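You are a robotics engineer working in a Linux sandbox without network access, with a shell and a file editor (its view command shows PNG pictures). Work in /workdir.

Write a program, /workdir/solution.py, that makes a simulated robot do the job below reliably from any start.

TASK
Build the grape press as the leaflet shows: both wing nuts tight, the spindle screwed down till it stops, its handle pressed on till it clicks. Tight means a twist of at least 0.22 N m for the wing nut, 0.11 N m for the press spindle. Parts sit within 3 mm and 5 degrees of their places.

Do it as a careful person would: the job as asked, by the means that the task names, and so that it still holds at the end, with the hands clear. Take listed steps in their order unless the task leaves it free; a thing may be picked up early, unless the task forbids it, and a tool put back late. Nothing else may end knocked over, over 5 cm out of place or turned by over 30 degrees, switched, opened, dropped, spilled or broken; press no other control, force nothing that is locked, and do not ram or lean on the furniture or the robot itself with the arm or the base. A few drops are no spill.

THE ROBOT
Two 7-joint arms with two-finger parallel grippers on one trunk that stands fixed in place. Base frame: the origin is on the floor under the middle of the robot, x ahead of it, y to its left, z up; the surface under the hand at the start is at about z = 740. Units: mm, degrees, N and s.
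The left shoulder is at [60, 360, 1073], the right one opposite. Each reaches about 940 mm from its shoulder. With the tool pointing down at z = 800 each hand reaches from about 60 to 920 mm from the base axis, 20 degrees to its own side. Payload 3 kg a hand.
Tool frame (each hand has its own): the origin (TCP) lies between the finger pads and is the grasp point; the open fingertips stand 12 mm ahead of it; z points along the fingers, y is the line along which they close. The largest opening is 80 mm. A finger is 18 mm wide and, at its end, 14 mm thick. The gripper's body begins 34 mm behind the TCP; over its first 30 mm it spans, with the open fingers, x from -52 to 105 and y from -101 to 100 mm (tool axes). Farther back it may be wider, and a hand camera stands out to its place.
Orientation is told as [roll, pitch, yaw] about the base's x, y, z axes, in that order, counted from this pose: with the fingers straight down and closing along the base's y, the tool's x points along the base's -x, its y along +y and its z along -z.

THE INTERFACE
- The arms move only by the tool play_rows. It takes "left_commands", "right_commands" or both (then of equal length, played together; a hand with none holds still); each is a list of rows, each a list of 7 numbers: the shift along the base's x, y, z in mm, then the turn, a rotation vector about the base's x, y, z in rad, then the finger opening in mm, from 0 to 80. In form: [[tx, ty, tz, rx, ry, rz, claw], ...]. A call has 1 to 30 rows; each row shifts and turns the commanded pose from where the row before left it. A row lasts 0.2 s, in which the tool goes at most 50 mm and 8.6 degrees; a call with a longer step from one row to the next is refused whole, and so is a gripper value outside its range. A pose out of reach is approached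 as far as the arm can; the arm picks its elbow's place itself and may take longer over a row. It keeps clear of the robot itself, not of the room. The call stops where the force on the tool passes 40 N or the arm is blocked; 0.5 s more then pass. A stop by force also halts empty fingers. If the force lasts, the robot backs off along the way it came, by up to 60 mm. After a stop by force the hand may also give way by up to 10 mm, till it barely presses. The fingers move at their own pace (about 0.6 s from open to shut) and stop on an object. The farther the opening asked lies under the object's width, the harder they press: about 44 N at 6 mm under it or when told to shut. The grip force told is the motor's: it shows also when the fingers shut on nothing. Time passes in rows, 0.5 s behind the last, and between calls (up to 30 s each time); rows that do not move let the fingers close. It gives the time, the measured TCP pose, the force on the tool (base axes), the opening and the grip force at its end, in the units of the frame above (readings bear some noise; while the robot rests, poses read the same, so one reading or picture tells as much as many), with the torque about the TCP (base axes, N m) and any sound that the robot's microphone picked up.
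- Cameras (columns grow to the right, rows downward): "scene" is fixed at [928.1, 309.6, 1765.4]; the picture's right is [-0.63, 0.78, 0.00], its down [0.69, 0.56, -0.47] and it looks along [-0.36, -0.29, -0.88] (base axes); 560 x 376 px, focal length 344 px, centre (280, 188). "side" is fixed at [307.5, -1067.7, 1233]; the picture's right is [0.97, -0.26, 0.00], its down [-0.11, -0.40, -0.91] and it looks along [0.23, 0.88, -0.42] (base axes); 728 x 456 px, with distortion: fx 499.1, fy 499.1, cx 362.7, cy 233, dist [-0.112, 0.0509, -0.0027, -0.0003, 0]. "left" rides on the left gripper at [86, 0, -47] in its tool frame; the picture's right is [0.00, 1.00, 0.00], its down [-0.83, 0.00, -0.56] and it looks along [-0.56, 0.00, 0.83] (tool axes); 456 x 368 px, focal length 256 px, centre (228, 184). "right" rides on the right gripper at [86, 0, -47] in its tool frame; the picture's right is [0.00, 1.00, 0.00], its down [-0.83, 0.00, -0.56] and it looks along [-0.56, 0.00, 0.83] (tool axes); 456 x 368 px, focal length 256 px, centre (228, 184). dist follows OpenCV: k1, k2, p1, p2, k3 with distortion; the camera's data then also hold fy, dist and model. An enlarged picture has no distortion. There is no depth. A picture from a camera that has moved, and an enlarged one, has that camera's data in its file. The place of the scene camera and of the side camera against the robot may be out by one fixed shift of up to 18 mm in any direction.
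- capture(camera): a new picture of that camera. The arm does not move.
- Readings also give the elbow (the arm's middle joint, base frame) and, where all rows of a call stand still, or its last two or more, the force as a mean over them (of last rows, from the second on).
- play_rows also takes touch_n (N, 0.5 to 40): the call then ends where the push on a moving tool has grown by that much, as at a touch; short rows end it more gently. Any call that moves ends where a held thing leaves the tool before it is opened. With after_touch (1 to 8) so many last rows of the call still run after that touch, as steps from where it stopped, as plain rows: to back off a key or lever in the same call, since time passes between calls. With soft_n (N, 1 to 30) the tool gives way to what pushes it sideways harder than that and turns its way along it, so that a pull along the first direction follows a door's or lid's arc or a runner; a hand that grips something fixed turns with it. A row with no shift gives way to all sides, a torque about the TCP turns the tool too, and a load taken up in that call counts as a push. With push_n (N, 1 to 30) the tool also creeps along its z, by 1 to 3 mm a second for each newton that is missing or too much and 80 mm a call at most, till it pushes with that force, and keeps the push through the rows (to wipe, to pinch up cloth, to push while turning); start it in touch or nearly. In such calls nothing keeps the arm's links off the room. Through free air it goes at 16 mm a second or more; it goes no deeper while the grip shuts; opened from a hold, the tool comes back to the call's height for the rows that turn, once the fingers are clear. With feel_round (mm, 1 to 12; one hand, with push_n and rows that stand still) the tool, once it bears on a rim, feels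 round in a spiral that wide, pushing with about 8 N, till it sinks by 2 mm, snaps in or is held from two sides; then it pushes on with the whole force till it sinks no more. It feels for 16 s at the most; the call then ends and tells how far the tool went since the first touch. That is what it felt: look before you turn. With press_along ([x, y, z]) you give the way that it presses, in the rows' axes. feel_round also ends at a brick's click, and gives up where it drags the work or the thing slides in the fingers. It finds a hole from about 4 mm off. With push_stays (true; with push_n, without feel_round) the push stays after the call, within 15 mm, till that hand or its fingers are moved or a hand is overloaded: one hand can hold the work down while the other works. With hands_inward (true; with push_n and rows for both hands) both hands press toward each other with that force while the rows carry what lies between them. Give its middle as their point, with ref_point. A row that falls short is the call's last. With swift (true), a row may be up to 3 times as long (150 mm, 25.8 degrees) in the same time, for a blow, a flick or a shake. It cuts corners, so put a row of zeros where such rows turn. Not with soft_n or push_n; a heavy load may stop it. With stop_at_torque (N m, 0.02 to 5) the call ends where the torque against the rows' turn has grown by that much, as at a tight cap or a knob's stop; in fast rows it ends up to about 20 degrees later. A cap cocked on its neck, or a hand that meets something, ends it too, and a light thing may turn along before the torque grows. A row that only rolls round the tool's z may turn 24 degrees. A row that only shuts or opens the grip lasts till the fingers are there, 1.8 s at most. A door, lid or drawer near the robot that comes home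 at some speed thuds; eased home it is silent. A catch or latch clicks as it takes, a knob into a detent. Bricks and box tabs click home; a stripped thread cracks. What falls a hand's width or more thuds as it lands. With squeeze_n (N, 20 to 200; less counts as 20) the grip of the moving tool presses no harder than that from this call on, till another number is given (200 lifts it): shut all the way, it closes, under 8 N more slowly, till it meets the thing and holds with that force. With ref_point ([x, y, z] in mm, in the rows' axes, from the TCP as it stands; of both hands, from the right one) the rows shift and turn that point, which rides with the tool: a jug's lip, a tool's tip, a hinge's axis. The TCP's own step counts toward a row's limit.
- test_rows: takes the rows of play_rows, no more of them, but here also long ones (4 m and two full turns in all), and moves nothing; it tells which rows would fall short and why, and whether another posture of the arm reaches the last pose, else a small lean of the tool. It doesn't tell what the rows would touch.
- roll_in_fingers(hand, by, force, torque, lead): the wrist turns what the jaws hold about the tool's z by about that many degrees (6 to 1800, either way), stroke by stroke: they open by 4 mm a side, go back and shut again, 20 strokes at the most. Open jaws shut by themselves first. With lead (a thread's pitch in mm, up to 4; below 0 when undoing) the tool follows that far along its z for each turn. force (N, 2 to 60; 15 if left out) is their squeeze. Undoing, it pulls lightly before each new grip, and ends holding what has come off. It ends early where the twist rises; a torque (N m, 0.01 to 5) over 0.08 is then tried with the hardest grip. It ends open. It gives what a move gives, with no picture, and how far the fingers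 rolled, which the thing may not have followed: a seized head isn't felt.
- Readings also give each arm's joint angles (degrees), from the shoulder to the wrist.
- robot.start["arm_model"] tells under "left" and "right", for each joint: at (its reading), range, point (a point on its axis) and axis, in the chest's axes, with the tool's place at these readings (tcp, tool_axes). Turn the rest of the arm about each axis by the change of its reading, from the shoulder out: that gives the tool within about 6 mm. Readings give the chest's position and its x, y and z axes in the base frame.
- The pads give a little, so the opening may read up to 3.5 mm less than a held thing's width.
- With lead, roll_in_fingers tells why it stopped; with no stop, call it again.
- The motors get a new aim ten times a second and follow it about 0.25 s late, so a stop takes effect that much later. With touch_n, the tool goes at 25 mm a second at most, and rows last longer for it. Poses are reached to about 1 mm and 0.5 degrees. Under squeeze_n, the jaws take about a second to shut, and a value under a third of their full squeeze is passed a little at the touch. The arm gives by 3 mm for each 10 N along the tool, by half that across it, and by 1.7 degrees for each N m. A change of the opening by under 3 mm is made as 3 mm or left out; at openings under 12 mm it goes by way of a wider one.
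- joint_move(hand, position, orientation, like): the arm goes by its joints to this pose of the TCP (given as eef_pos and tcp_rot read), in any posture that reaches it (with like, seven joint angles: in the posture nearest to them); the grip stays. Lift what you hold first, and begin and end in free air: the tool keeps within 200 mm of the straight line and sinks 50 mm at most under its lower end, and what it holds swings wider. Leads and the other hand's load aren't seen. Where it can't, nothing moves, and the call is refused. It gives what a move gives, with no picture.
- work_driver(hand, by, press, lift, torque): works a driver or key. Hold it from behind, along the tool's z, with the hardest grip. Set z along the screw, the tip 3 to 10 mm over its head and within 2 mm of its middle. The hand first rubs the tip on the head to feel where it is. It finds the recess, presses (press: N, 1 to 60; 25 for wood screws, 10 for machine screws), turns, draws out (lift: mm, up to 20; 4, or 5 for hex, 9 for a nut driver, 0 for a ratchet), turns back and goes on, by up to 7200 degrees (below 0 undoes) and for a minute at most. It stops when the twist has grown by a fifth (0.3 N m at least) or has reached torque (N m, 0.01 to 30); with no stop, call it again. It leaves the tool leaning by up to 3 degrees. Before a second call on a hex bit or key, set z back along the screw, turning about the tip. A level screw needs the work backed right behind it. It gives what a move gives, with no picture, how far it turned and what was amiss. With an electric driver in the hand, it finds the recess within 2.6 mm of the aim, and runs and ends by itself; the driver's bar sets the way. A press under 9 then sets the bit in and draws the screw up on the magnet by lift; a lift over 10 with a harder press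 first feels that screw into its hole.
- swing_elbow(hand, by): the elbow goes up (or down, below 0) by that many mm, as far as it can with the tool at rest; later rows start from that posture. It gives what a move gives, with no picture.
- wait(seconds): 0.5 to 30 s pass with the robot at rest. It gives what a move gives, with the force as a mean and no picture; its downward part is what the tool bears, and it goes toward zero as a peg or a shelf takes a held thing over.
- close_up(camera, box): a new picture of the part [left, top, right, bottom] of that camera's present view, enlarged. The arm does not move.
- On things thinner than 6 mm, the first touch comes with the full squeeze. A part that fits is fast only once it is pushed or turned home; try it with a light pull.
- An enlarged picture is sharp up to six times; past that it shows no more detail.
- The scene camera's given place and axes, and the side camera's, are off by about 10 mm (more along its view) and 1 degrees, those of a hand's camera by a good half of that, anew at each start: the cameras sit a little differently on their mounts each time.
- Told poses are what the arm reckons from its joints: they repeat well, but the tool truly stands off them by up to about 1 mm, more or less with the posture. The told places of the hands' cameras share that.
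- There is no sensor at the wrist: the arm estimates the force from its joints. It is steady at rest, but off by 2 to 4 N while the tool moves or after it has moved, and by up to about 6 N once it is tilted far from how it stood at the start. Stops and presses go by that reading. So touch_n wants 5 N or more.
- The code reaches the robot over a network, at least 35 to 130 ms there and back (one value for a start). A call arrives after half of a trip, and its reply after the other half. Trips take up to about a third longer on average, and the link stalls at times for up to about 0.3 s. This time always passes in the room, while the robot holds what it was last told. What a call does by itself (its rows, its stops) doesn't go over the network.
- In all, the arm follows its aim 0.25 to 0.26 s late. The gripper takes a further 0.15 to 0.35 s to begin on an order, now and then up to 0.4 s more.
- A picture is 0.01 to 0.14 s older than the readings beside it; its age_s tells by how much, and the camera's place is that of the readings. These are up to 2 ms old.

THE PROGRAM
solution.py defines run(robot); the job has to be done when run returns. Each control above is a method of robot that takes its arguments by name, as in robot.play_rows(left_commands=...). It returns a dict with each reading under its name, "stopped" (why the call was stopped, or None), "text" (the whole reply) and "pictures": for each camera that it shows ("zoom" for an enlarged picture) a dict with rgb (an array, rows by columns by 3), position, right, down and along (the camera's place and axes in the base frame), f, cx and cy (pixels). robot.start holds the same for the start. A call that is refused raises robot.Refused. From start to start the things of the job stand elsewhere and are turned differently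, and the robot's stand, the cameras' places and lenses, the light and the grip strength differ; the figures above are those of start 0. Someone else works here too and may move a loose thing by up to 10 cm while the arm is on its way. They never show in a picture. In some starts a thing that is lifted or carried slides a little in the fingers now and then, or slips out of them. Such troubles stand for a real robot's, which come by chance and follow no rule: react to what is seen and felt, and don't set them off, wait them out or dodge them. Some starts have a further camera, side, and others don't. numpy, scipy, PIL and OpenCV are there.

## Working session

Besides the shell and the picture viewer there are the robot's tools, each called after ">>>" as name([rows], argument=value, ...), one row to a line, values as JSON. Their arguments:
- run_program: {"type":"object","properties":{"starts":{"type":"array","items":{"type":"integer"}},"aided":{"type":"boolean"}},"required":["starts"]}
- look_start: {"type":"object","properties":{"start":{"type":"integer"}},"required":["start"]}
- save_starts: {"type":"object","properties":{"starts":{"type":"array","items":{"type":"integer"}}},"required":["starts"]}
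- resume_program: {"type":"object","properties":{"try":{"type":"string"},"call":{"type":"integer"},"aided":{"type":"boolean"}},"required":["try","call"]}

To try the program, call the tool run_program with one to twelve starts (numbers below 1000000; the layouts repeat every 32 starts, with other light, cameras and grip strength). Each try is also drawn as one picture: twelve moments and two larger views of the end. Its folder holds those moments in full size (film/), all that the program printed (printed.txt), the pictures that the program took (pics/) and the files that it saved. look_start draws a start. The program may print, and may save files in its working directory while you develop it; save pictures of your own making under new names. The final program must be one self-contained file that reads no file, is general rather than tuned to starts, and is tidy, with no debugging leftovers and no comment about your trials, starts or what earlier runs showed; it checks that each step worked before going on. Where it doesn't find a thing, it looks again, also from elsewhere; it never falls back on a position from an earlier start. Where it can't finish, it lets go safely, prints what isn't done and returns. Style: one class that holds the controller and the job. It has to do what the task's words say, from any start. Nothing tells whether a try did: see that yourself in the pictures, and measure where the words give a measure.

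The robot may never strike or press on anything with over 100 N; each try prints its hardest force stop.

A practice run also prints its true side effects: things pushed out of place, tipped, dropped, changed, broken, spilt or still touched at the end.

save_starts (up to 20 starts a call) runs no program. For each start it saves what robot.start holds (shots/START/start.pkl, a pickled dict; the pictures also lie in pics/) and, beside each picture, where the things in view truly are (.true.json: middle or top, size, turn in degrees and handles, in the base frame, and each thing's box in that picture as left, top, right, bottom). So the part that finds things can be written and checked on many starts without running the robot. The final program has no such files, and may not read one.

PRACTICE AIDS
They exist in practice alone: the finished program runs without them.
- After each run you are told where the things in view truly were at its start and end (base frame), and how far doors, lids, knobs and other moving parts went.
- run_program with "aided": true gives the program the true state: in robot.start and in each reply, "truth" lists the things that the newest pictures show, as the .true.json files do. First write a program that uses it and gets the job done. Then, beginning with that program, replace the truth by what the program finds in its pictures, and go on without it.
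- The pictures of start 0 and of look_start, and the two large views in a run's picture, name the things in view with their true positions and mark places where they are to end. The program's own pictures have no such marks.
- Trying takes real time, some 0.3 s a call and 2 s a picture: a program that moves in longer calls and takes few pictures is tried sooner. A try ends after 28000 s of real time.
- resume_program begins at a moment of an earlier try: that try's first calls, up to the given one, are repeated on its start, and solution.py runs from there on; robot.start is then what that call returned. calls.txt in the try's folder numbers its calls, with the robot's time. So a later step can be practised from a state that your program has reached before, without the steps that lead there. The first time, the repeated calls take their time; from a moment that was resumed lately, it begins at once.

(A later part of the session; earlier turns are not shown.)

```bash
cd /workdir && cat src/e_arm.py src/f_plan.py
```

```text
# The hand and the arm.

DOWN = np.diag([-1.0, 1.0, -1.0, 1.0])
HANDS = ("left", "right")
SIDE = {"left": 1, "right": -1}
CAMERA, SIGHT = np.array([86.0, 0, -47]), np.array([-0.56, 0, 0.83])
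# The arm gives by this many degrees for each N m.
GIVE = 1.7


def tool_frame(position, yaw=0.0, pitch=0.0):
    """The tool with its fingers down, pitched and then turned about the upright."""
    return shift(position) @ turn("z", yaw) @ turn("y", pitch) @ DOWN


def tool_for_camera(position, yaw, pitch):
    """The tool's frame that puts its camera at a place."""
    return tool_frame(position, yaw, pitch) @ shift(-CAMERA)


def tool_for_sight(target, distance, yaw, pitch):
    """The tool's frame whose camera looks at a point from a distance."""
    return tool_frame(target, yaw, pitch) @ shift(-CAMERA - distance * SIGHT)


def hand_boxes(opening):
    """The hand as boxes in the tool's frame: lowest and highest corner of each."""
    half = opening / 2
    finger = [((-9, half, -7), (9, half + 14.5, 11.8)), ((-10, half + 2, -16), (10, half + 20, -7)),
              ((-11, half + 2, -35), (11, half + 26.5, -16))]
    other = [((low[0], -high[1], low[2]), (high[0], -low[1], high[2])) for low, high in finger]
    body = [((-20, -101, -64), (20, 101, -34)), ((-32, -104, -130), (32, 104, -64)), ((-52, -16, -84), (-20, 16, -44)),
            ((73, -14, -85), (110, 14, -48)), ((30, -7, -100), (73, 7, -68)), ((-52, -92, -160), (62, 92, -108)),
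            ((-65, -65, -270), (65, 65, -160))]
    return np.array(finger + other + body, float)


def finger_shapes():
    """What one finger hides from the hand's camera, for each side, with the jaws shut."""
    pad = [(x, y, z) for x in (-9.5, 9.5) for y in (0.3, 15) for z in (-7, 11.5)]
    root = [(x, y, z) for x in (-11, 11) for y, z in ((3, -7), (15, -7), (10, -35), (27, -35), (27, -24))]
    return {side: shape(*[solid(np.multiply(part, (1, side, 1)), ANY, drawn=False) for part in (pad, root)], spacing=20)
            for side in (-1, 1)}


FINGERS = finger_shapes()


def box_distance(points, boxes):
    """Distance of the nearest point to each box; below zero inside it."""
    beyond = np.abs(points[:, None] - boxes.mean(axis=1)) - (boxes[:, 1] - boxes[:, 0]) / 2
    return (np.linalg.norm(np.maximum(beyond, 0), axis=2) + np.minimum(beyond.max(axis=2), 0)).min(axis=0, initial=999)


def box_corners(boxes):
    choice = np.array([(i, j, k) for i in (0, 1) for j in (0, 1) for k in (0, 1)])
    return boxes[:, choice, np.arange(3)]


def arm_of(model, chest):
    tool = shift(np.add(model["tcp"], chest))
    tool[:3, :3] = Rotation.from_matrix(np.transpose(model["tool_axes"])).as_matrix()
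    points = np.add(model["point"], chest)
    return Item(at=np.radians(model["at"]), limits=np.radians(model["range"]), points=points, axes=unit(model["axis"]),
                tool=tool, shoulder=points[0])


def arm_pose(arm, joints):
    """At these joint angles (rad): the tool's frame, its Jacobian (in 300 mm and rad), and the joints' points and axes."""
    turns = Rotation.from_rotvec(arm.axes * (joints - arm.at)[:, None]).as_matrix()
    rotation, offset, axes, points = np.eye(3), np.zeros(3), [], []
    for point, axis, step in zip(arm.points, arm.axes, turns):
        axes.append(rotation @ axis)
        points.append(rotation @ point + offset)
        rotation = rotation @ step
        offset = points[-1] - rotation @ point
    frame = shift(rotation @ arm.tool[:3, 3] + offset)
    frame[:3, :3] = rotation @ arm.tool[:3, :3]
    return frame, np.r_[np.cross(axes, frame[:3, 3] - points).T / 300, np.transpose(axes)], points, axes


def lean_and_yaw(frame):
    """The tool's orientation as a yaw followed by a lean about a level axis (rotation vector)."""
    axis = np.cross((0, 0, -1), frame[:3, 2])
    lean = unit(axis) * np.arctan2(np.linalg.norm(axis), -frame[2, 2])
    return lean, heading(-(spin(-lean) @ frame)[:3, 0])


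def bearing(arm, frame):
    """Direction from the shoulder to the wrist."""
    return heading(carry(frame, (0, 0, -207)) - arm.shoulder)


def posture_for(arm, side, frame, margin=6.0):
    """Joint angles (rad) of an easy posture that reaches the frame, or None."""
    if np.linalg.norm(carry(frame, (0, 0, -207)) - arm.shoulder) > 810:
        return None
    toward = bearing(arm, frame)
    roll = wrap(side * (lean_and_yaw(frame)[1] - toward) + 45) - 45
    joints = np.radians([-side * toward, 20, 0, 110, 0, 50, roll])
    low, high = arm.limits[:, 0] + np.radians(margin), arm.limits[:, 1] - np.radians(margin)
    low[3] = np.radians(31)
    for _ in range(40):
        joints = np.clip(joints, low, high)
        now, jacobian = arm_pose(arm, joints)[:2]
        miss = np.r_[(frame[:3, 3] - now[:3, 3]) / 300, rotvec_of(frame @ inverse(now))]
        if np.abs(miss).max() < 0.002:
            return joints
        step = jacobian.T @ np.linalg.solve(jacobian @ jacobian.T + 0.001 * np.eye(6), miss)
        joints = joints + step / max(1, np.abs(step).max() / 0.4)
    return None


def path(start, end, stride, yaw_near=0.0, arm=None):
    """Frames from start to end, at most a stride and 8 degrees apart: in a straight line, or on an arc
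    round an arm's shoulder.  Of the ways to turn, the change of yaw nearest to yaw_near is taken."""
    centre, sweep = (arm.shoulder, wrap(bearing(arm, end) - bearing(arm, start))) if arm else (np.zeros(3), 0.0)
    end = nudged(end, np.radians([0, 0, 0, 0, 0, -sweep]), centre)
    (lean_a, yaw_a), (lean_b, yaw_b) = lean_and_yaw(start), lean_and_yaw(end)
    yaw = yaw_near + wrap(yaw_b - yaw_a - yaw_near)

    def frame_at(t):
        frame = tool_frame((0, 0, 0), yaw_a + t * yaw)
        frame = shift(start[:3, 3] + t * (end[:3, 3] - start[:3, 3])) @ spin(lean_a + t * (lean_b - lean_a)) @ frame
        return nudged(frame, np.radians([0, 0, 0, 0, 0, t * sweep]), centre)

    samples = [frame_at(t) for t in np.linspace(0, 1, 9)]
    pace = max(max(gap_between(a, b) / stride, angle_between(a, b) / 8) for a, b in zip(samples, samples[1:]))
    count = max(1, int(np.ceil(8 * pace)))
    return [frame_at(k / count) for k in range(1, count + 1)]


def rows_of(start, frames, opening):
    return [[*map(float, b[:3, 3] - a[:3, 3]), *map(float, rotvec_of(b @ inverse(a))), float(opening)]
            for a, b in zip([start] + frames, frames)]


# Grips, and the room that the hand has for them.

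ROUND = tuple(range(0, 360, 15))
# For each kind, best first: the spot between the pads, the yaws of the jaws, the width, and the
# steepest pitch at which the grip serves to mount the part.
GRIPS = {
    "stave": [((0, 0, 68), (0, 180), 14, 23), ((0, 0, 64), (90, 270), 30, -1), ((0, 0, 91), (0, 180), 6, 16),
              *[((0, 0, z), yaws, width, -1) for z in (45, 22, 6) for yaws, width in (((0, 180), 14), ((90, 270), 30))],
              ((0, 0, 86), (90, 270), 30, -1)],
    "ram": [((0, 0, 64), ROUND, 22, 16), ((0, 0, 46), ROUND, 22, -1)],
    "hoop": [((0, 73, 10), (90, 270), 8, 16), ((0, -73, 10), (90, 270), 8, 16),
             *[(carry(turn("z", yaw), (0, 58, 10)), (yaw, yaw + 180), 5, -1) for yaw in (45, 90, 135, 225, 270, 315)]],
    "sleeve": [((0, 0, 32), ROUND, 23, 53), ((0, 0, 20), ROUND, 23, -1)],
    "beam": [((0, 0, 12), (0, 180), 34, 16), ((25, 0, 12), (0, 180), 34, 8), ((-25, 0, 12), (0, 180), 34, 8),
             *[((x, 0, 12), (0, 180), 34, -1) for x in (50, -50, 80, -80)]],
    "nut": [((0, 0, 15), (90, 270), 38, 8), ((0, 0, 9), (0, 180, -25, 25, 155, 205), 18, 8),
            *[((x, 0, 14), (0, 180), 4, -1) for x in (19, -19)], ((0, 0, 12), ROUND, 38, -1)],
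    "spindle": [((0, 0, 67), ROUND, 27, 53), ((0, 0, 42), ROUND, 13, -1), ((0, 0, 20), ROUND, 13, -1)],
    "handle": [((0, 0, 12), (0, 180), 24, 0), ((0, 0, 12), (-25, 25, 155, 205), 24, -1),
               *[((x, 0, 12), (0, 180), width, -1) for x, width in ((27, 8), (-27, 8), (49, 14), (-49, 14))]],
}
# The yaws by which a kind looks the same.
ALIKE = {"ram": ROUND, "sleeve": ROUND, "spindle": ROUND}
MARGINS, CELL, CORNER, CELLS = (3, 6, 12, 21), 1.5, np.array([-200.0, -1100.0]), np.array([1000, 1470])
CARRY_Z = BENCH_Z + 115


def box_skin(boxes, spacing):
    points = []
    for low, high in boxes:
        counts = np.ceil((high - low) / spacing).astype(int)
        steps = np.indices(counts + 1).reshape(3, -1).T
        points.append(low + steps[((steps == 0) | (steps == counts)).any(axis=1)] * (high - low) / counts)
    return np.vstack(points)


@cache
def hand_skin(opening):
    """Points on the fingers and on the rest of the hand."""
    boxes = hand_boxes(opening)
    return box_skin(boxes[:6], 4), box_skin(boxes[6:], 8)


def wrist_skin(arm, joints):
    """Points on the underside of the wrist and of the forearm, which bulges to the robot's middle."""
    points, axes = arm_pose(arm, joints)[2:]
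    back, inward = -axes[4] * np.sign(axes[4] @ (points[5] - points[3])), axes[5] * -np.sign(arm.axes[5, 1] * arm.shoulder[1])
    balls = np.array([(0, -15, 52), (0, 30, 52), (0, 70, 54), (60, 90, 42), (120, 92, 36), (180, 65, 42), (225, 25, 55), (270, 0, 60)])
    middles = points[5] + balls[:, :1] * back + balls[:, 1:2] * inward
    return (middles[:, None] + balls[:, 2, None, None] * lathe((1, 0), (0.87, -0.5), (0.5, -0.87), (0, -1), sides=12)).reshape(-1, 3)


def cells_of(points):
    return tuple(np.clip(np.round((points[:, :2] - CORNER) / CELL).astype(int), 0, CELLS - 1).T)


def relief_of(things):
    """For each margin, a map of the heights that keep that far from the things."""
    top = np.zeros(CELLS, np.uint16)
    for thing in things:
        points = carry(thing.frame, SHAPES[thing.kind].skin)
        np.maximum.at(top, cells_of(points), np.uint16(10 * points[:, 2]))
    maps = []
    for inner, margin in zip((0, *MARGINS), MARGINS):
        top = cv2.dilate(top, cv2.getStructuringElement(cv2.MORPH_ELLIPSE, (2 * round((margin - inner) / CELL) + 1,) * 2))
        maps.append(np.maximum(top / np.float32(10) + np.float32(margin / 2), np.float32(BENCH_Z + 1.2)))
    return maps


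def headroom(heights, points):
    return (points[:, 2] - heights[cells_of(points)]).min()


def hand_headroom(relief, tool, opening, grade=0):
    """How far the hand stays over a relief, with the margins of a grade from 0 to 2."""
    fingers, body = hand_skin(opening)
    return min(headroom(relief[grade], carry(tool, fingers)), headroom(relief[grade + 1], carry(tool, body) - (0, 0, 2)))


def lean_of(tool):
    return 180 - tilt_of(tool)


@cache
def all_grips(kind):
    return [Item(frame=tool_frame(spot, yaw, pitch), width=width, pitch=abs(pitch), mounts=abs(pitch) <= steepest, cost=4 * min(rank, 1 + rank / 3))
            for rank, (spot, yaws, width, steepest) in enumerate(GRIPS[kind]) for yaw in yaws for pitch in np.arange(-180, 180, 7.5)]


def hand_passes(frame, kind, grip, opening):
    """Whether the open hand can come straight down to a grip on a thing, and leave it so."""
    points = carry(frame, SHAPES[kind].skin[::2])
    boxes, back = hand_boxes(opening), inverse(frame @ grip)
    return all(box_distance(carry(back, points - (0, 0, rise)), boxes).min() > 0.5 for rise in (8, 20, 35, 55))


def grip_with_room(thing, grip, relief):
    """The grip with an opening that there is room for, raised as far as that takes; or None."""
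    for spare in (16, 9):
        tool = thing.frame @ grip.frame @ shift(0, 0, -2)
        rise = max(0.0, 0.01 - hand_headroom(relief, tool, grip.width + spare))
        raised = inverse(thing.frame) @ shift(0, 0, rise) @ tool
        spot = carry(inverse(raised), grip.frame[:3, 3])
        if abs(spot[0]) < 7.5 and abs(spot[1]) < 2 and spot[2] < 9.6:
            gaps = box_distance(carry(inverse(raised), SHAPES[thing.kind].skin), hand_boxes(grip.width + 3))
            if gaps[:6].min() > 0 and gaps[6:].min() > 3 and hand_passes(thing.frame, thing.kind, raised, grip.width + spare):
                cost = grip.cost + 0.15 * rise + 0.3 * (16 - spare)
                return Item(**{**vars(grip), "frame": raised, "opening": grip.width + spare, "cost": cost})
    return None


def free_spots(relief, bench, radius):
    """Places on the bench with room for a thing, and how much more room each has."""
    room = cv2.distanceTransform(np.uint8(relief[0] < BENCH_Z + 2), cv2.DIST_L2, 3) * CELL
    spots = np.mgrid[bench[0, 0]:bench[1, 0]:25, bench[0, 1]:bench[1, 1]:25].reshape(2, -1).T
    spare = np.minimum(room[cells_of(spots)], inside_by(bench, spots) - 20) - radius
    return spots[spare > 15], spare[spare > 15]


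def tidied(kind, frame):
    """The same pose told in a standard way: parts with like ends have the upper end as their top,
    and round parts have their x axis level."""
    if kind in ("hoop", "sleeve") and frame[2, 2] < -0.1:
        frame = frame @ nudged(np.eye(4), np.radians([0, 0, 0, 0, 180, 0]), SHAPES[kind].middle)
    if kind in ALIKE:
        level = np.cross(frame[:3, 2], (0, 0, 1) if tilt_of(frame) > 20 else (0, -1, 0))
        frame = frame @ turn("z", heading(level @ frame[:3, :3]))
    return frame


def skin_of(thing):
    return carry(thing.frame, SHAPES[thing.kind].skin)


def neighbours(thing, others, reach):
    """Those of the others that come within a reach of a thing, nearest first."""
    tree = cKDTree(skin_of(thing))
    gaps = [tree.query(skin_of(other), distance_upper_bound=reach)[0].min() for other in others]
    return [others[k] for k in np.argsort(gaps) if gaps[k] < reach and others[k] is not thing]


def catches_on(points, other, margin):
    """Whether points that are lifted straight up come within a margin of a thing that they are now clear of."""
    points = points[~near_to(other, points, margin + 1)]
    return any(near_to(other, points + (0, 0, rise), margin).any() for rise in range(5, 75, 5))


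def slides_free(points, slide, others):
    """Whether points slide without going into any of the things."""
    for other in others:
        clear = points[~near_to(other, points, -0.5)]
        if any(near_to(other, clear + share * slide, -1.0).any() for share in (0.15, 0.4, 0.7, 1.0)):
            return False
    return True


def ways_out(thing, fixed, loose):
    """Level slides, shortest first, after which a thing can be lifted clear of all that hangs over it."""
    points, near = skin_of(thing)[::2], neighbours(thing, fixed, 60)
    if not any(catches_on(points, other, 2.5) for other in near):
        return [np.zeros(3)]
    others = near + neighbours(thing, loose, 60)
    slides = (length * turn("z", yaw)[:3, 0] for length in (8, 16, 28, 44, 64) for yaw in range(0, 360, 30))
    return list(islice((slide for slide in slides if not any(catches_on(points + slide, other, 4) for other in near)
                        and slides_free(points, slide, others)), 4))


def touches_on(thing):
    """Frames in which the shut fingertips bear on the top of a thing, near its middle first."""
    points, middle = skin_of(thing), carry(thing.frame, probes_of(thing.kind).inner.mean(axis=0))
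    tops = points[points[:, 2] > points[:, 2].max() - 15]
    spots = tops[np.unique(np.round((tops - middle)[:, :2] / 9), axis=0, return_index=True)[1]]
    for spot, yaw in product(sorted(spots, key=lambda spot: np.linalg.norm((spot - middle)[:2])), range(0, 360, 30)):
        aside = np.abs(carry(inverse(tool_frame(spot, yaw)), tops)[:, :2]) - (9, 14.5)
        under, well_under = (tops[aside.max(axis=1) < -inset, 2].max(initial=0) for inset in (-2, 4))
        if well_under > under - 1:
            yield tool_frame((*spot[:2], under + 11.8), yaw)


# The steps of the leaflet.  For each kind: its places on the base, the thing that it is laid to, how high
# over its place it first meets the press, and how high the straight way down ends.
BEAM_Z = ROD_STEP + 36
RAM_TOP = PLATEAU_Z + 83
STEPS = {
    "stave": Item(places=[turn("z", 22.5 + 45 * k) @ shift(SOCKET_RADIUS, 0, SOCKET_FLOOR) @ turn("z", 90) for k in range(8)],
                  guide="base", entry=PLATEAU_Z - SOCKET_FLOOR, stop=0),
    "ram": Item(places=[shift(0, 0, PLATEAU_Z)], guide="base", entry=SOCKET_FLOOR + 95 - PLATEAU_Z, stop=0),
    "hoop": Item(places=[shift(0, 0, SOCKET_FLOOR + 79) @ turn("z", 90)], guide="base", entry=16, stop=0),
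    "sleeve": Item(places=[shift(0, y, ROD_STEP) for y in (-ROD_Y, ROD_Y)], guide="base", entry=ROD_TOP - ROD_STEP, stop=6.5),
    "beam": Item(places=[shift(0, 0, BEAM_Z) @ turn("z", 90)], guide="base", entry=ROD_TOP - BEAM_Z, stop=0),
    "nut": Item(places=[shift(0, y, BEAM_Z + 18) for y in (-ROD_Y, ROD_Y)], guide="base", entry=ROD_TOP - BEAM_Z - 18, stop=8),
    "spindle": Item(places=[shift(0, 0, RAM_TOP)], guide="beam", entry=BEAM_Z + 24 - RAM_TOP, stop=16.3),
    "handle": Item(places=[shift(0, 0, RAM_TOP + 74) @ turn("z", 90)], guide="beam", entry=12, stop=1.5),
}
# A thread is started by this turn in the grip that brought the part.
FIRST_STROKE = 50
# For the parts that are screwed: the height, width and opening of the grip, the thread's pitch, the turn
# of a stroke, and the twist (N m) to end with.
THREADS = {"nut": Item(spot=13.5, width=18, opening=47, pitch=1.3, stroke=180, torque=0.55),
           "spindle": Item(spot=67, width=27, opening=38, pitch=4.0, stroke=270, torque=0.25)}


def sits(kind, frame, place, rise=0.0):
    """Whether a part sits on its place, or over it by up to a rise."""
    local = inverse(place) @ tidied(kind, frame)
    yaw = wrap(heading(local[:, 0]), 180) * (kind in ("stave", "hoop", "beam"))
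    return np.hypot(*local[:2, 3]) < 2.8 and -2.8 < local[2, 3] < rise + 2.8 and max(tilt_of(local), abs(yaw)) < 5
```

```bash
cd /workdir && cat src/g_robot.py
```

```text
# Camera stops of the survey as (x, y, yaw) from the press base, for the left hand and mirrored for the right.
SURVEY = [(-250, 490, -40), (-250, 260, 0), (-60, 350, 0), (-10, 540, -90), (170, 440, -140), (130, 230, -175),
          (120, 260, -70), (30, 130, 55), (-220, 60, 50), (-150, 230, -80)]
# Views of the base that calibrate a camera: the hand's yaw from the arm's direction, its pitch and the distance.
CALIBRATION = [(-180, 5, 330), (-115, 25, 290), (-45, 0, 340), (25, 15, 300), (90, 10, 330)]


class PressBuilder:
    """Builds the grape press with the robot's two hands, one at work at a time."""

    def __init__(self, robot):
        self.robot = robot
        self.reading = dict(robot.start)
        self.arms = {hand: arm_of(robot.start["arm_model"][hand], robot.start["chest position"]) for hand in HANDS}
        self.opening = {hand: 80.0 for hand in HANDS}
        self.mount = {hand: np.eye(4) for hand in HANDS}
        self.tint = {hand: bench_tint([robot.start["pictures"][hand]]) for hand in HANDS}
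        self.hand, self.held = "right", None
        self.aim = self.pose()
        self.fixed, self.loose, self.bench = [], [], None
        self.lowest = BENCH_Z + 290
        self.mapped, self.inspected, self.heard = None, None, ""
        self.doubts, self.shunned, self.searches = [], [], 0

    # What is known of the scene.

    def things(self, but=None):
        return [thing for thing in self.fixed + self.loose if thing is not but]

    def first(self, kind):
        return next((thing for thing in self.fixed if thing.kind == kind), None)

    def relief(self, but=None):
        key = b"".join(thing.frame.tobytes() for thing in self.things(but))
        if self.mapped is None or self.mapped[0] != key:
            self.mapped = key, relief_of(self.things(but))
        return self.mapped[1]

    # Moving the hand that is at work.

    def call(self, control, **arguments):
        reply = getattr(self.robot, control)(**arguments)
        self.reading.update(reply)
        self.heard += str(reply.get("heard") or "")
        self.trace(control, arguments, reply)  #D
        return reply

    def read(self, name):
        return np.array(self.reading[f"{self.hand}_{name}"])

    def pose(self):
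        rotation = Rotation.from_euler("xyz", self.read("tcp_rot"), degrees=True)
        return shift(self.read("eef_pos")) @ spin(rotation.as_rotvec()) @ DOWN

    def play(self, frames, rest=0, **options):
        """Moves the tool's aim through the frames and lets it rest for some rows.  Tells why it was stopped, or None."""
        opening = self.opening[self.hand]
        rows = rows_of(self.aim, frames, opening) + [[0.0] * 6 + [opening]] * rest
        for first in range(0, len(rows), 30):
            stopped = self.call("play_rows", **{self.hand + "_commands": rows[first:first + 30]}, **options)["stopped"]
            if stopped:
                self.aim = self.pose()
                return stopped
        self.aim = self.pose() if "push_n" in options else [self.aim, *frames][-1]
        return None

    def jaws(self, opening):
        self.opening[self.hand] = float(opening)
        self.play([], rest=1)

    def feel_toward(self, goal, force=8):
        """Moves slowly in a straight line.  Tells whether it touched something."""
        return bool(self.play(path(self.aim, goal, 10), touch_n=force))

    def glide(self, frames, rest=0):
        """Moves through free air, and raises where the tool does not arrive."""
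        goal = frames[-1]
        for _ in range(3):
            stopped = self.play(frames, rest)
            if stopped:
                raise RuntimeError(stopped)
            if gap_between(self.pose(), goal) < 1.8 and angle_between(self.pose(), goal) < 1.2:
                return
            self.aim = self.pose()
            if gap_between(self.aim, goal) > 12 or angle_between(self.aim, goal) > 8:
                break
            frames = path(self.aim, goal, 10)
        raise RuntimeError("the arm fell short")

    def posture(self, hand, frame, margin=6.0):
        return posture_for(self.arms[hand], SIDE[hand], frame, margin)

    def within_reach(self, frame):
        """The frame, moved toward or away from the shoulder as far as the arm needs."""
        outward = turn("z", bearing(self.arms[self.hand], frame))[:3, 0]
        moved = (shift(outward * step) @ frame for step in sorted(range(-400, 201, 20), key=abs))
        return next((near for near in moved if self.posture(self.hand, near, 12) is not None), None)

    def over(self, frame, hand=None):
        """The frame, raised till the arm and what it holds are well over everything."""
        hand = hand or self.hand
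        points = [*hand_skin(round(max(self.opening[hand], 50)))]
        if self.held:
            points.append(carry(inverse(self.held.grip.frame), SHAPES[self.held.kind].skin))
        points = carry(frame, np.vstack(points))
        joints = self.posture(hand, frame)
        if joints is not None:
            points = np.vstack([points, wrist_skin(self.arms[hand], joints)])
        return shift(0, 0, max(0, self.lowest - points[:, 2].min(), -headroom(self.relief()[-1], points))) @ frame

    def travel(self, goal, rest=0):
        """Takes the tool up, round the shoulder and down to a frame that is over everything."""
        start, posture = self.aim, self.posture(self.hand, goal)
        roll = 0.0 if posture is None else np.degrees(posture[6]) - self.read("joint angles")[6]
        frames = [start, *path(start, goal, 45, SIDE[self.hand] * roll, self.arms[self.hand])]
        raised = [self.over(frame)[2, 3] for frame in frames]
        height = max([z for z, frame in zip(raised, frames) if z > frame[2, 3] + 2], default=0)
        frames = [shift(0, 0, max(0, height - frame[2, 3])) @ frame for frame in frames]
        self.glide(path(start, frames[0], 20) + frames[1:] + path(frames[-1], goal, 20), rest)

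    def park(self):
        self.travel(tool_frame((250, 680 * SIDE[self.hand], 1130)))

    def work_with(self, hand):
        if hand != self.hand:
            self.park()
            self.hand = hand
            self.aim = self.pose()

    # Looking.

    def view_of(self, picture):
        view = make_view(picture, self.tint[self.hand], self.mount[self.hand])
        view.screens = [(FINGERS[side], self.pose() @ shift(0, side * self.read("finger_gap") / 2, 0)) for side in (-1, 1)]
        return view

    def snap(self):
        return self.view_of(self.call("capture", camera=self.hand)["pictures"][self.hand])

    def enlarge(self, box):
        return self.view_of(self.call("close_up", camera=self.hand, box=[float(edge) for edge in box])["pictures"]["zoom"])

    def fine_view(self):
        view = self.snap()
        width, height = view.size // 2
        return mosaic(view, [self.enlarge((left, top, left + width, top + height)) for left in (0, width) for top in (0, height)])

    def zoom_on(self, view, points, border=6):
        """An enlarged picture of the part of a view that holds the points."""
        pixels = np.clip(project(view, points)[0], 0, view.size)
        low, high = pixels.min(0) - border, pixels.max(0) + border
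        size = view.size * np.clip(((high - low) / view.size).max(), 1 / 5, 1)
        if size[0] > 0.85 * view.size[0]:
            return view
        corner = np.clip((low + high - size) / 2, 0, view.size - size)
        zoom = self.enlarge((*corner, *(corner + size)))
        (left, top), (right, bottom) = np.round([corner, corner + size]).astype(int)
        zoom.bench[0] = view.bench[0] + np.log((zoom.rgb.mean() + 6) / (view.rgb[top:bottom, left:right].mean() + 6))
        return zoom

    def stops_round(self, points, distance, count, but=None):
        """Frames of the tool whose camera sees the points, from directions as unlike as can be."""
        middle, options = points.mean(axis=0), []
        for yaw in range(0, 360, 30):
            for pitch in (15, -10, 35):
                tool = self.over(tool_for_sight(middle, distance, yaw, pitch))
                joints, eye = self.posture(self.hand, tool, 12), carry(tool, CAMERA)
                if joints is not None and unit(middle - eye) @ tool[:3, :3] @ SIGHT > 0.92:
                    seen = unhidden(Item(frame=shift(eye)), points, placed(self.things(but))).mean()
                    options.append(Item(tool=tool, sight=unit(middle - eye), roll=joints[6], merit=seen + 0.3 * (pitch == 15)))
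        chosen = []
        for _ in range(min(count, len(options))):
            chosen.append(max(options, key=lambda stop: stop.merit + 2 * min(
                [np.linalg.norm(stop.sight - other.sight) for other in chosen] + [0.6])))
        return [stop.tool for stop in sorted(chosen, key=lambda stop: stop.roll, reverse=self.read("joint angles")[6] > -45)]

    def nearest_hand(self, point):
        return min(HANDS, key=lambda hand: np.linalg.norm(self.arms[hand].shoulder - point) - 80 * (hand == self.hand))

    def locate_base(self):
        """Where the red pan of the press stands out as a disc."""
        grid = np.dstack(np.meshgrid(np.arange(150, 950, 4.0), np.arange(-600, 600, 4.0), BENCH_Z + 57))
        radius = np.hypot(*np.mgrid[-28:29, -28:29])
        disc, ring = radius < 19, (radius > 22) & (radius < 28)
        for hand, y in (("left", 30), ("right", -30), ("right", -330), ("left", 330)):
            self.work_with(hand)
            self.travel(tool_for_camera((530, y, 1290), 0, 32), rest=2)
            view = self.snap()
            self.tint[hand] = view.bench[1:] = bench_tint([vars(view)])
            pixels = project(view, grid)[0]
            red = cv2.remap(paint_likeness(RED, tones(smoothed(view.rgb, 1)) - view.bench), np.float32(pixels), None, cv2.INTER_LINEAR)
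            scores = cv2.filter2D(red * in_picture(view, pixels), -1, disc / disc.sum() - ring / ring.sum())
            if scores.max() > 0.4:
                return grid.reshape(-1, 3)[scores.argmax()]
        raise RuntimeError("the press base is not in sight")

    def survey_views(self, middle, variant=0):
        """Fine views of the bench on the working hand's side of the press; each variant has stops of its own."""
        side, views = SIDE[self.hand], []
        stops = SURVEY + np.random.default_rng(variant).uniform(-1, 1, (len(SURVEY), 3)) * (70, 70, 25) * bool(variant)
        for x, y, yaw in stops[::1 if abs(self.pose()[1, 3] - middle[1]) > 350 else -1]:
            stop = self.within_reach(tool_for_camera((middle[0] + x, middle[1] + side * y, 1135), side * yaw, 14))
            if stop is not None:
                self.travel(self.over(stop), rest=2)
                views.append(self.fine_view())
        return views

    def calibration_views(self, middle):
        side, views = SIDE[self.hand], []
        for yaw, pitch, distance in CALIBRATION[::-side]:
            stop = tool_for_sight(middle, distance, heading(middle - self.arms[self.hand].shoulder) + side * yaw, pitch)
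            stop = self.within_reach(self.over(stop))
            if stop is not None:
                self.travel(stop, rest=3)
                views.append(self.snap())
                views.append(self.zoom_on(views[-1], middle + lathe((85, 0))))
        return views

    def survey(self):
        """Finds the base, calibrates both cameras on it, and finds the bench and all that is on it."""
        middle, views, bases = self.locate_base(), [], []
        for hand in sorted(HANDS, key=lambda hand: hand != self.hand):
            self.work_with(hand)
            if views:
                wide, near = self.survey_views(middle), self.calibration_views(middle)
            else:
                near, wide = self.calibration_views(middle), self.survey_views(middle)
            self.tint[hand] = bench_tint(map(vars, wide))
            for view in near + wide:
                view.bench[1:] = self.tint[hand]
            bases.append(calibrate(list({id(view): view for view in near + wide}.values()), shift(*middle[:2], BENCH_Z)))
            self.note(f"calibrated {hand} {show(bases[-1].frame)} {bases[-1].score:.2f}")  #D
            if bases[-1].score < 0.42:
                raise RuntimeError("the press base does not look as it should")
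            self.mount[hand] = inverse(wide[0].told) @ wide[0].frame
            views += wide + near[::2]
        base = shift(*np.mean([found.frame[:2, 3] for found in bases], axis=0), BENCH_Z)
        base = base @ turn("z", np.mean([heading(found.frame[:, 0]) for found in bases]))
        self.bench = bench_top(views, base)
        self.fixed = [Item(kind="base", frame=base, resting=True), *find_leaflet(views, base)]
        self.take_stock(views, *self.bench)
        if self.first("leaflet"):
            self.lowest = CARRY_Z

    def take_stock(self, views, low, high, top=112):
        """Checks the loose things between two corners against the views, and looks there for what is missing."""
        for thing in list(self.loose):
            if inside_by((low, high), middle_of(thing)) > 20:
                near = best_views(views, carry(thing.frame, probes_of(thing.kind).inner[:12]), 6)
                seen = prove(near, thing, 4, placed(self.things(thing)), 250)
                if seen.score < 0.7 * PROOF[thing.kind]:
                    self.note(f"gone {thing.kind} {show(thing.frame)} {seen.score:.2f}")  #D
                    self.forget(thing)
        low, high = np.maximum(low, self.bench[0]), np.minimum(high, self.bench[1])
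        for thing in find_things(views, self.missing(), self.things(), self.bench, np.r_[low, BENCH_Z], np.r_[high, BENCH_Z + top]):
            thing.frame, thing.shut_in, thing.moves, thing.looks = tidied(thing.kind, thing.frame), None, 0, 0
            (self.fixed if thing.kind in FIXTURES else self.loose).append(thing)
            self.note(f"found {thing.kind} {show(thing.frame)} {thing.score:.2f} {'' if thing.resting else 'free'}")  #D

    def forget(self, thing):
        self.loose = [other for other in self.loose if other is not thing]

    def lose(self, thing, point):
        """Forgets where a thing is, and notes where to look for it."""
        self.forget(thing)
        self.doubts.append(point)

    def look_round(self, point):
        """Takes stock of the things round a point."""
        self.work_with(self.nearest_hand(point))
        self.opening[self.hand], views = 80.0, []
        for stop in self.stops_round(np.r_[point[:2], BENCH_Z + 30] + lathe((90, 0), sides=8), 360, 5):
            self.travel(stop, rest=2)
            views.append(self.fine_view())
        self.keep("round", views, point)  #D
        by_press = np.linalg.norm((point - self.first("base").frame[:3, 3])[:2]) < 220
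        self.take_stock(views, point[:2] - 160, point[:2] + 160, 250 if by_press else 112)

    def look_everywhere(self, variant):
        views = []
        for hand in sorted(HANDS, key=lambda hand: hand != self.hand):
            self.work_with(hand)
            self.opening[hand] = 80.0
            views += self.survey_views(self.first("base").frame[:3, 3], variant)
        self.keep("everywhere", views)  #D
        self.take_stock(views, *self.bench)

    def close_view(self, thing):
        return self.zoom_on(self.snap(), carry(thing.frame, SHAPES[thing.kind].corners), 16)

    def inspect(self, thing):
        """Corrects a loose thing's frame by looks from three sides.  Raises where it isn't there."""
        self.work_with(self.nearest_hand(middle_of(thing)))
        views = []
        for stop in self.stops_round(carry(thing.frame, probes_of(thing.kind).inner[:30]), 210, 3, thing):
            self.travel(stop, rest=3)
            views.append(self.close_view(thing))
        others = placed(self.things(thing))
        seen = max((prove(views, guess, reach, others) for guess in [thing, *lookalikes(thing)] for reach in (3, 9)), key=merit)
        self.keep("inspect", views, thing, seen)  #D
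        self.note(f"inspect {thing.kind} {seen.score:.2f} {show(thing.frame)} -> {show(seen.frame)} {len(views)} {'' if seen.resting else 'free'}")  #D
        if seen.score < 0.85 * PROOF[thing.kind]:
            self.lose(thing, middle_of(thing))
            raise RuntimeError(f"the {thing.kind} is not where it was")
        thing.frame, thing.resting, self.inspected = tidied(thing.kind, seen.frame), seen.resting, thing

    def confirm(self, thing):
        """Checks a loose thing's frame by one close look, or by more where that leaves a doubt.  Tells whether it held good."""
        view, others = self.close_view(thing), placed(self.things(thing))
        near, far = (prove([view], thing, reach, others) for reach in (2.5, 9))
        moved = far.score > near.score + 0.1
        self.keep("confirm", [view], thing, far if moved else near)  #D
        self.note(f"confirm {thing.kind} {near.score:.2f} {delta(thing.frame, near.frame)} far {far.score:.2f} {delta(thing.frame, far.frame)}")  #D
        thing.looks += 1
        if thing is self.inspected and thing.looks > 2:
            return True
        if moved or near.score < PROOF[thing.kind] * (0.6 if thing is self.inspected else 1):
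            self.inspect(thing)
            return False
        if thing.resting and thing is not self.inspected:
            thing.frame = tidied(thing.kind, near.frame)
        return True
```

```bash
cd /workdir && cat src/h_job.py
```

```text
    # Planning.

    def hold_cost(self, hand, tool, opening, relief, stroke=0):
        """What it costs to have a hand at a frame, to turn it there by a stroke and to lift it; inf where it can't be."""
        if lean_of(tool) > 61 or hand_headroom(relief, tool, opening) < -0.6:
            return np.inf
        joints = self.posture(hand, tool)
        if joints is None:
            return np.inf
        wrist = wrist_skin(self.arms[hand], joints)
        if headroom(relief[1], wrist) < 5:
            return np.inf
        if any(self.posture(hand, shift(0, 0, rise) @ tool) is None for rise in (90, max(0, 1000 - tool[2, 3]))):
            return np.inf
        turned = joints if not stroke else self.posture(hand, nudged(tool, np.radians([0, 0, 0, 0, 0, -stroke]), tool[:3, 3]))
        if turned is None or abs(turned[6] - joints[6]) > np.pi:
            return np.inf
        limits = np.degrees(np.abs(self.arms[hand].limits - np.array([joints, turned])[..., None]).min(axis=(0, 2)))
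        strain = max(0, 25 - (limits - (0, 0, 0, 20, 0, 0, 0)).min())
        tight = sum(hand_headroom(relief, tool, opening, grade) < -0.6 for grade in (1, 2))
        return 3 * tight + 0.2 * strain + 0.2 * max(0, 30 - headroom(relief[3], wrist))

    def picks(self, thing, suits, relief, slides):
        """The ways to pick a thing up with the grips that suit, each with the least that it costs; cheapest first."""
        if thing is self.held:
            yield from [Item(hand=self.hand, grip=thing.grip, slide=np.zeros(3), least=0, cost=0)] * bool(suits(thing.grip))
            return
        options = []
        for grip in filter(suits, all_grips(thing.kind)):
            tool = thing.frame @ grip.frame
            if tool[2, 2] < -0.49 and abs(tool[2, 1]) < 0.57:
                least = grip.cost + 0.12 * lean_of(tool) + 12 * abs(tool[2, 1])
                options += [(least + 2 * (hand != self.hand), hand, grip) for hand in HANDS
                            if np.linalg.norm(carry(tool, (0, 0, -207)) - self.arms[hand].shoulder) < 810]
        for least, hand, grip in sorted(options, key=lambda option: option[0]):
            fitted = grip_with_room(thing, grip, relief)
            cost = self.hold_cost(hand, thing.frame @ fitted.frame, fitted.opening, relief) if fitted else np.inf
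            for slide in slides * bool(cost < np.inf):
                if not slide.any() or self.hold_cost(hand, shift(slide) @ thing.frame @ fitted.frame, grip.width, relief) < np.inf:
                    yield Item(hand=hand, grip=fitted, slide=slide, least=least, cost=least + cost + fitted.cost - grip.cost)
                    break

    def best_move(self, kind, picks, seats, relief):
        """The cheapest of the picks together with a seat that it reaches, or None."""
        best, costs = Item(cost=np.inf), {}
        for pick in picks if seats else ():
            if pick.least + 1.5 + min(seat.cost for seat in seats) > best.cost:
                break
            opening = pick.grip.width + 9
            for seat in seats * hand_passes(seats[0].frame, kind, pick.grip.frame, opening):
                for yaw in seat.yaws:
                    goal = seat.frame @ turn("z", yaw)
                    tool = goal @ pick.grip.frame
                    least = pick.cost + seat.cost + 0.12 * lean_of(tool)
                    if least + 0.5 < best.cost:
                        key = pick.hand, opening, (np.round(tool, 1) + 0.0).tobytes()
                        if key not in costs:
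                            costs[key] = self.hold_cost(pick.hand, tool, opening - 1, relief, seat.stroke)
                        if least + costs[key] < best.cost and least + costs[key] + seat.onward() < best.cost:
                            best = Item(**{**vars(pick), "seat": seat, "goal": goal, "cost": least + costs[key] + seat.onward()})
        return best if best.cost < np.inf else None

    def open_places(self, kind):
        """The places on the press that still lack a part of this kind."""
        taken = [thing.frame[:2, 3] for thing in self.fixed if thing.kind == kind]
        places = [self.first("base").frame @ place for place in STEPS[kind].places]
        return [place for place in places if all(np.linalg.norm(place[:2, 3] - other) > 15 for other in taken)]

    def press_to_come(self, kind):
        """The parts that the press will have gained when the last one of a kind is due."""
        kinds = list(STEPS)[:list(STEPS).index(kind) + (kind in COUNTS)]
        return [Item(kind=earlier, frame=place) for earlier in kinds for place in self.open_places(earlier)]

    def press_seats(self, kind):
        step = STEPS[kind]
        return [Item(place=place, frame=place @ shift(0, 0, step.stop), entry=step.entry - step.stop, cost=0, onward=lambda: 0,
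                     yaws=ROUND if kind in ("nut", *ALIKE) else (0, 180), stroke=FIRST_STROKE * (kind in THREADS))
                for place in self.open_places(kind)]

    def mounting_hands(self, thing):
        """The hands that could take a part to the press, were it well placed for them."""
        grips = [Item(**{**vars(grip), "frame": grip.frame @ shift(0, 0, -2)}) for grip in all_grips(thing.kind)
                 if grip.mounts and grip.pitch < 16][:20]
        return [hand for hand in HANDS if self.best_move(thing.kind, [Item(hand=hand, grip=grip, least=0, cost=0) for grip in grips],
                                                         self.press_seats(thing.kind), self.relief(thing))]

    def bench_seats(self, thing, rest):
        """Free places on the bench where a thing can rest so, and from where a hand can take it on to the press."""
        body, base = SHAPES[thing.kind], self.first("base").frame[:3, 3]
        relief = relief_of(self.things(thing) + self.press_to_come(thing.kind))
        hands = self.mounting_hands(thing) or HANDS
        middle = carry(rest, body.middle) * (1, 1, 0)
        spots, spare = free_spots(relief, self.bench, np.linalg.norm((carry(rest, body.corners) - middle)[:, :2], axis=1).max())
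        reaches = np.array([np.linalg.norm(spots - self.arms[hand].shoulder[:2], axis=1) for hand in hands])
        strain = np.abs(reaches - 540).min(axis=0)
        from_press, from_here = (np.linalg.norm(spots - point[:2], axis=1) for point in (base, middle_of(thing)))
        costs = (0.1 * np.maximum(100 - spare, 0) + 0.006 * (from_press + from_here) + 0.02 * np.maximum(strain - 60, 0)
                 + 0.1 * np.maximum(230 - from_press, 0) + 0.2 * np.maximum(100 - from_here, 0) + 1000 * (strain > 200))
        costs += sum(100 * (np.linalg.norm(spots - spot, axis=1) < 100) for spot in self.shunned)
        grips = sorted(all_grips(thing.kind), key=lambda grip: max(lean_of(rest @ grip.frame), grip.pitch) + 3 * grip.cost
                       + 100 * abs((rest @ grip.frame)[2, 1]))[:2]

        def onward(frame):
            fitted = filter(None, (grip_with_room(Item(kind=thing.kind, frame=frame), grip, relief) for grip in grips))
            return min([self.hold_cost(hand, frame @ grip.frame, grip.opening, relief) for grip in fitted for hand in hands] + [40])

        seats = []
        while len(seats) < 120 and costs.min(initial=1000) < 1000:
            spot = spots[costs.argmin()]
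            for yaw in range(0, 360, 30):
                frame = shift(*spot, BENCH_Z) @ turn("z", yaw) @ shift(-middle) @ rest
                seats.append(Item(place=None, frame=frame, entry=0, cost=costs.min(), onward=cache(partial(onward, frame)), yaws=(0,), stroke=0))
            costs[np.linalg.norm(spots - spot, axis=1) < 90] = 1000
        return seats

    def plan(self, thing, mount):
        """The next move for a thing: to its place if that is asked for and can be, else to where it is better to take.
        None where it can't be picked up."""
        kind, relief = thing.kind, self.relief(thing)
        slides = ways_out(thing, self.fixed, self.loose) if thing is not self.held else []
        if mount:
            move = self.best_move(kind, self.picks(thing, lambda grip: grip.mounts, relief, slides), self.press_seats(kind), relief)
            if move:
                return move
        rests = [tidied(kind, rest) for rest in probes_of(kind).rests if kind != "spindle" or 60 < tilt_of(rest) < 95]
        nearest = max(rests, key=lambda rest: rest[2, :3] @ thing.frame[2, :3])
        for rest in sorted((rest for rest in rests if rest is nearest or tilt_of(rest) < tilt_of(thing.frame) - 45), key=tilt_of):
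            picks = list(islice(self.picks(thing, lambda grip: lean_of(rest @ grip.frame) < 61 and abs((rest @ grip.frame)[2, 1]) < 0.57,
                                           relief, slides), 12))
            move = picks and self.best_move(kind, picks, self.bench_seats(thing, rest), relief)
            if move:
                return move
        return None

    def ease_of(self, thing, others):
        """The least that it costs to pick a thing up from among some others."""
        picks = self.picks(thing, lambda grip: True, relief_of(others), ways_out(thing, self.fixed, []))
        return min((pick.cost for pick in islice(picks, 10)), default=np.inf)

    def gets_shut_in(self, thing):
        """Whether the growing press will make a part much harder to pick up."""
        if thing.shut_in is None:
            later = self.ease_of(thing, self.fixed + self.press_to_come(thing.kind))
            thing.shut_in = later > 9 and later >= self.ease_of(thing, self.fixed) + 4
        return thing.shut_in

    def plan_drag(self, thing):
        """A move that drags a thing, under the shut fingertips, to where it can be picked up.  Or None."""
        relief, points, near = self.relief(thing), skin_of(thing), neighbours(thing, self.things(), 110)
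        touches = list(islice(((hand, tool) for tool in touches_on(thing) for hand in HANDS
                               if self.hold_cost(hand, tool, 0, relief) < np.inf), 40))
        room = cv2.distanceTransform(np.uint8(relief[0] < points[:, 2].min() + 3), cv2.DIST_L2, 3) * CELL
        slides = [length * turn("z", yaw)[:3, 0] for length in (25, 45, 75) for yaw in range(0, 360, 20)]
        slides.sort(key=lambda slide: 0.15 * np.linalg.norm(slide) - np.minimum(room[cells_of(points + slide)], 40).mean())
        for slide in slides:
            ways = (touch for touch in touches if all(
                self.hold_cost(touch[0], shift(share * slide) @ touch[1], 0, relief) < np.inf for share in (1, 0.3, 0.6)))
            if inside_by(self.bench, points + slide).min() > 20 and slides_free(points, slide, near) and (way := next(ways, None)):
                if self.ease_of(Item(kind=thing.kind, frame=shift(slide) @ thing.frame), self.fixed) < np.inf:
                    return Item(hand=way[0], grip=Item(frame=inverse(thing.frame) @ way[1], opening=0), slide=slide, seat=None)
        return None

    def move_toward(self, thing, due, depth):
        """The thing to move, with its move, so as to get on with a thing: itself, or what is in its way.  Or None."""
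        close = neighbours(thing, self.loose, 110)
        in_way = [other for other in neighbours(thing, close, 60) if catches_on(skin_of(thing), other, 0)]
        if not in_way:
            move = self.plan(thing, thing.kind == due)
            if not move and depth and self.ease_of(thing, self.fixed) == np.inf:
                move = self.plan_drag(thing)
            if move:
                return thing, move
            if depth:
                in_way = sorted(close, key=lambda other: self.ease_of(thing, [one for one in self.things(thing) if one is not other]))
        options = (self.move_toward(other, due, depth - 1) for other in in_way if depth and other.moves < 3)
        return next(filter(None, options), None)

    def next_move(self, due):
        """The thing to move next, with its move, while parts of a kind are due.  Or None."""
        parts = [thing for thing in self.loose if thing.kind == due]
        for thing in sorted(filter(self.gets_shut_in, self.loose), key=lambda thing: thing.kind != due):
            option = self.move_toward(thing, due, 2)
            if option:
                return option
        options = list(filter(None, (self.move_toward(thing, due, 0) for thing in parts if tilt_of(thing.frame) < 20)))
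        if options:
            return min(options, key=lambda option: option[1].cost + 5 * (option[1].hand != self.hand) + 30 * (option[1].seat.place is None))
        return next(filter(None, (self.move_toward(thing, due, depth) for depth in (0, 2) for thing in parts)), None)
```

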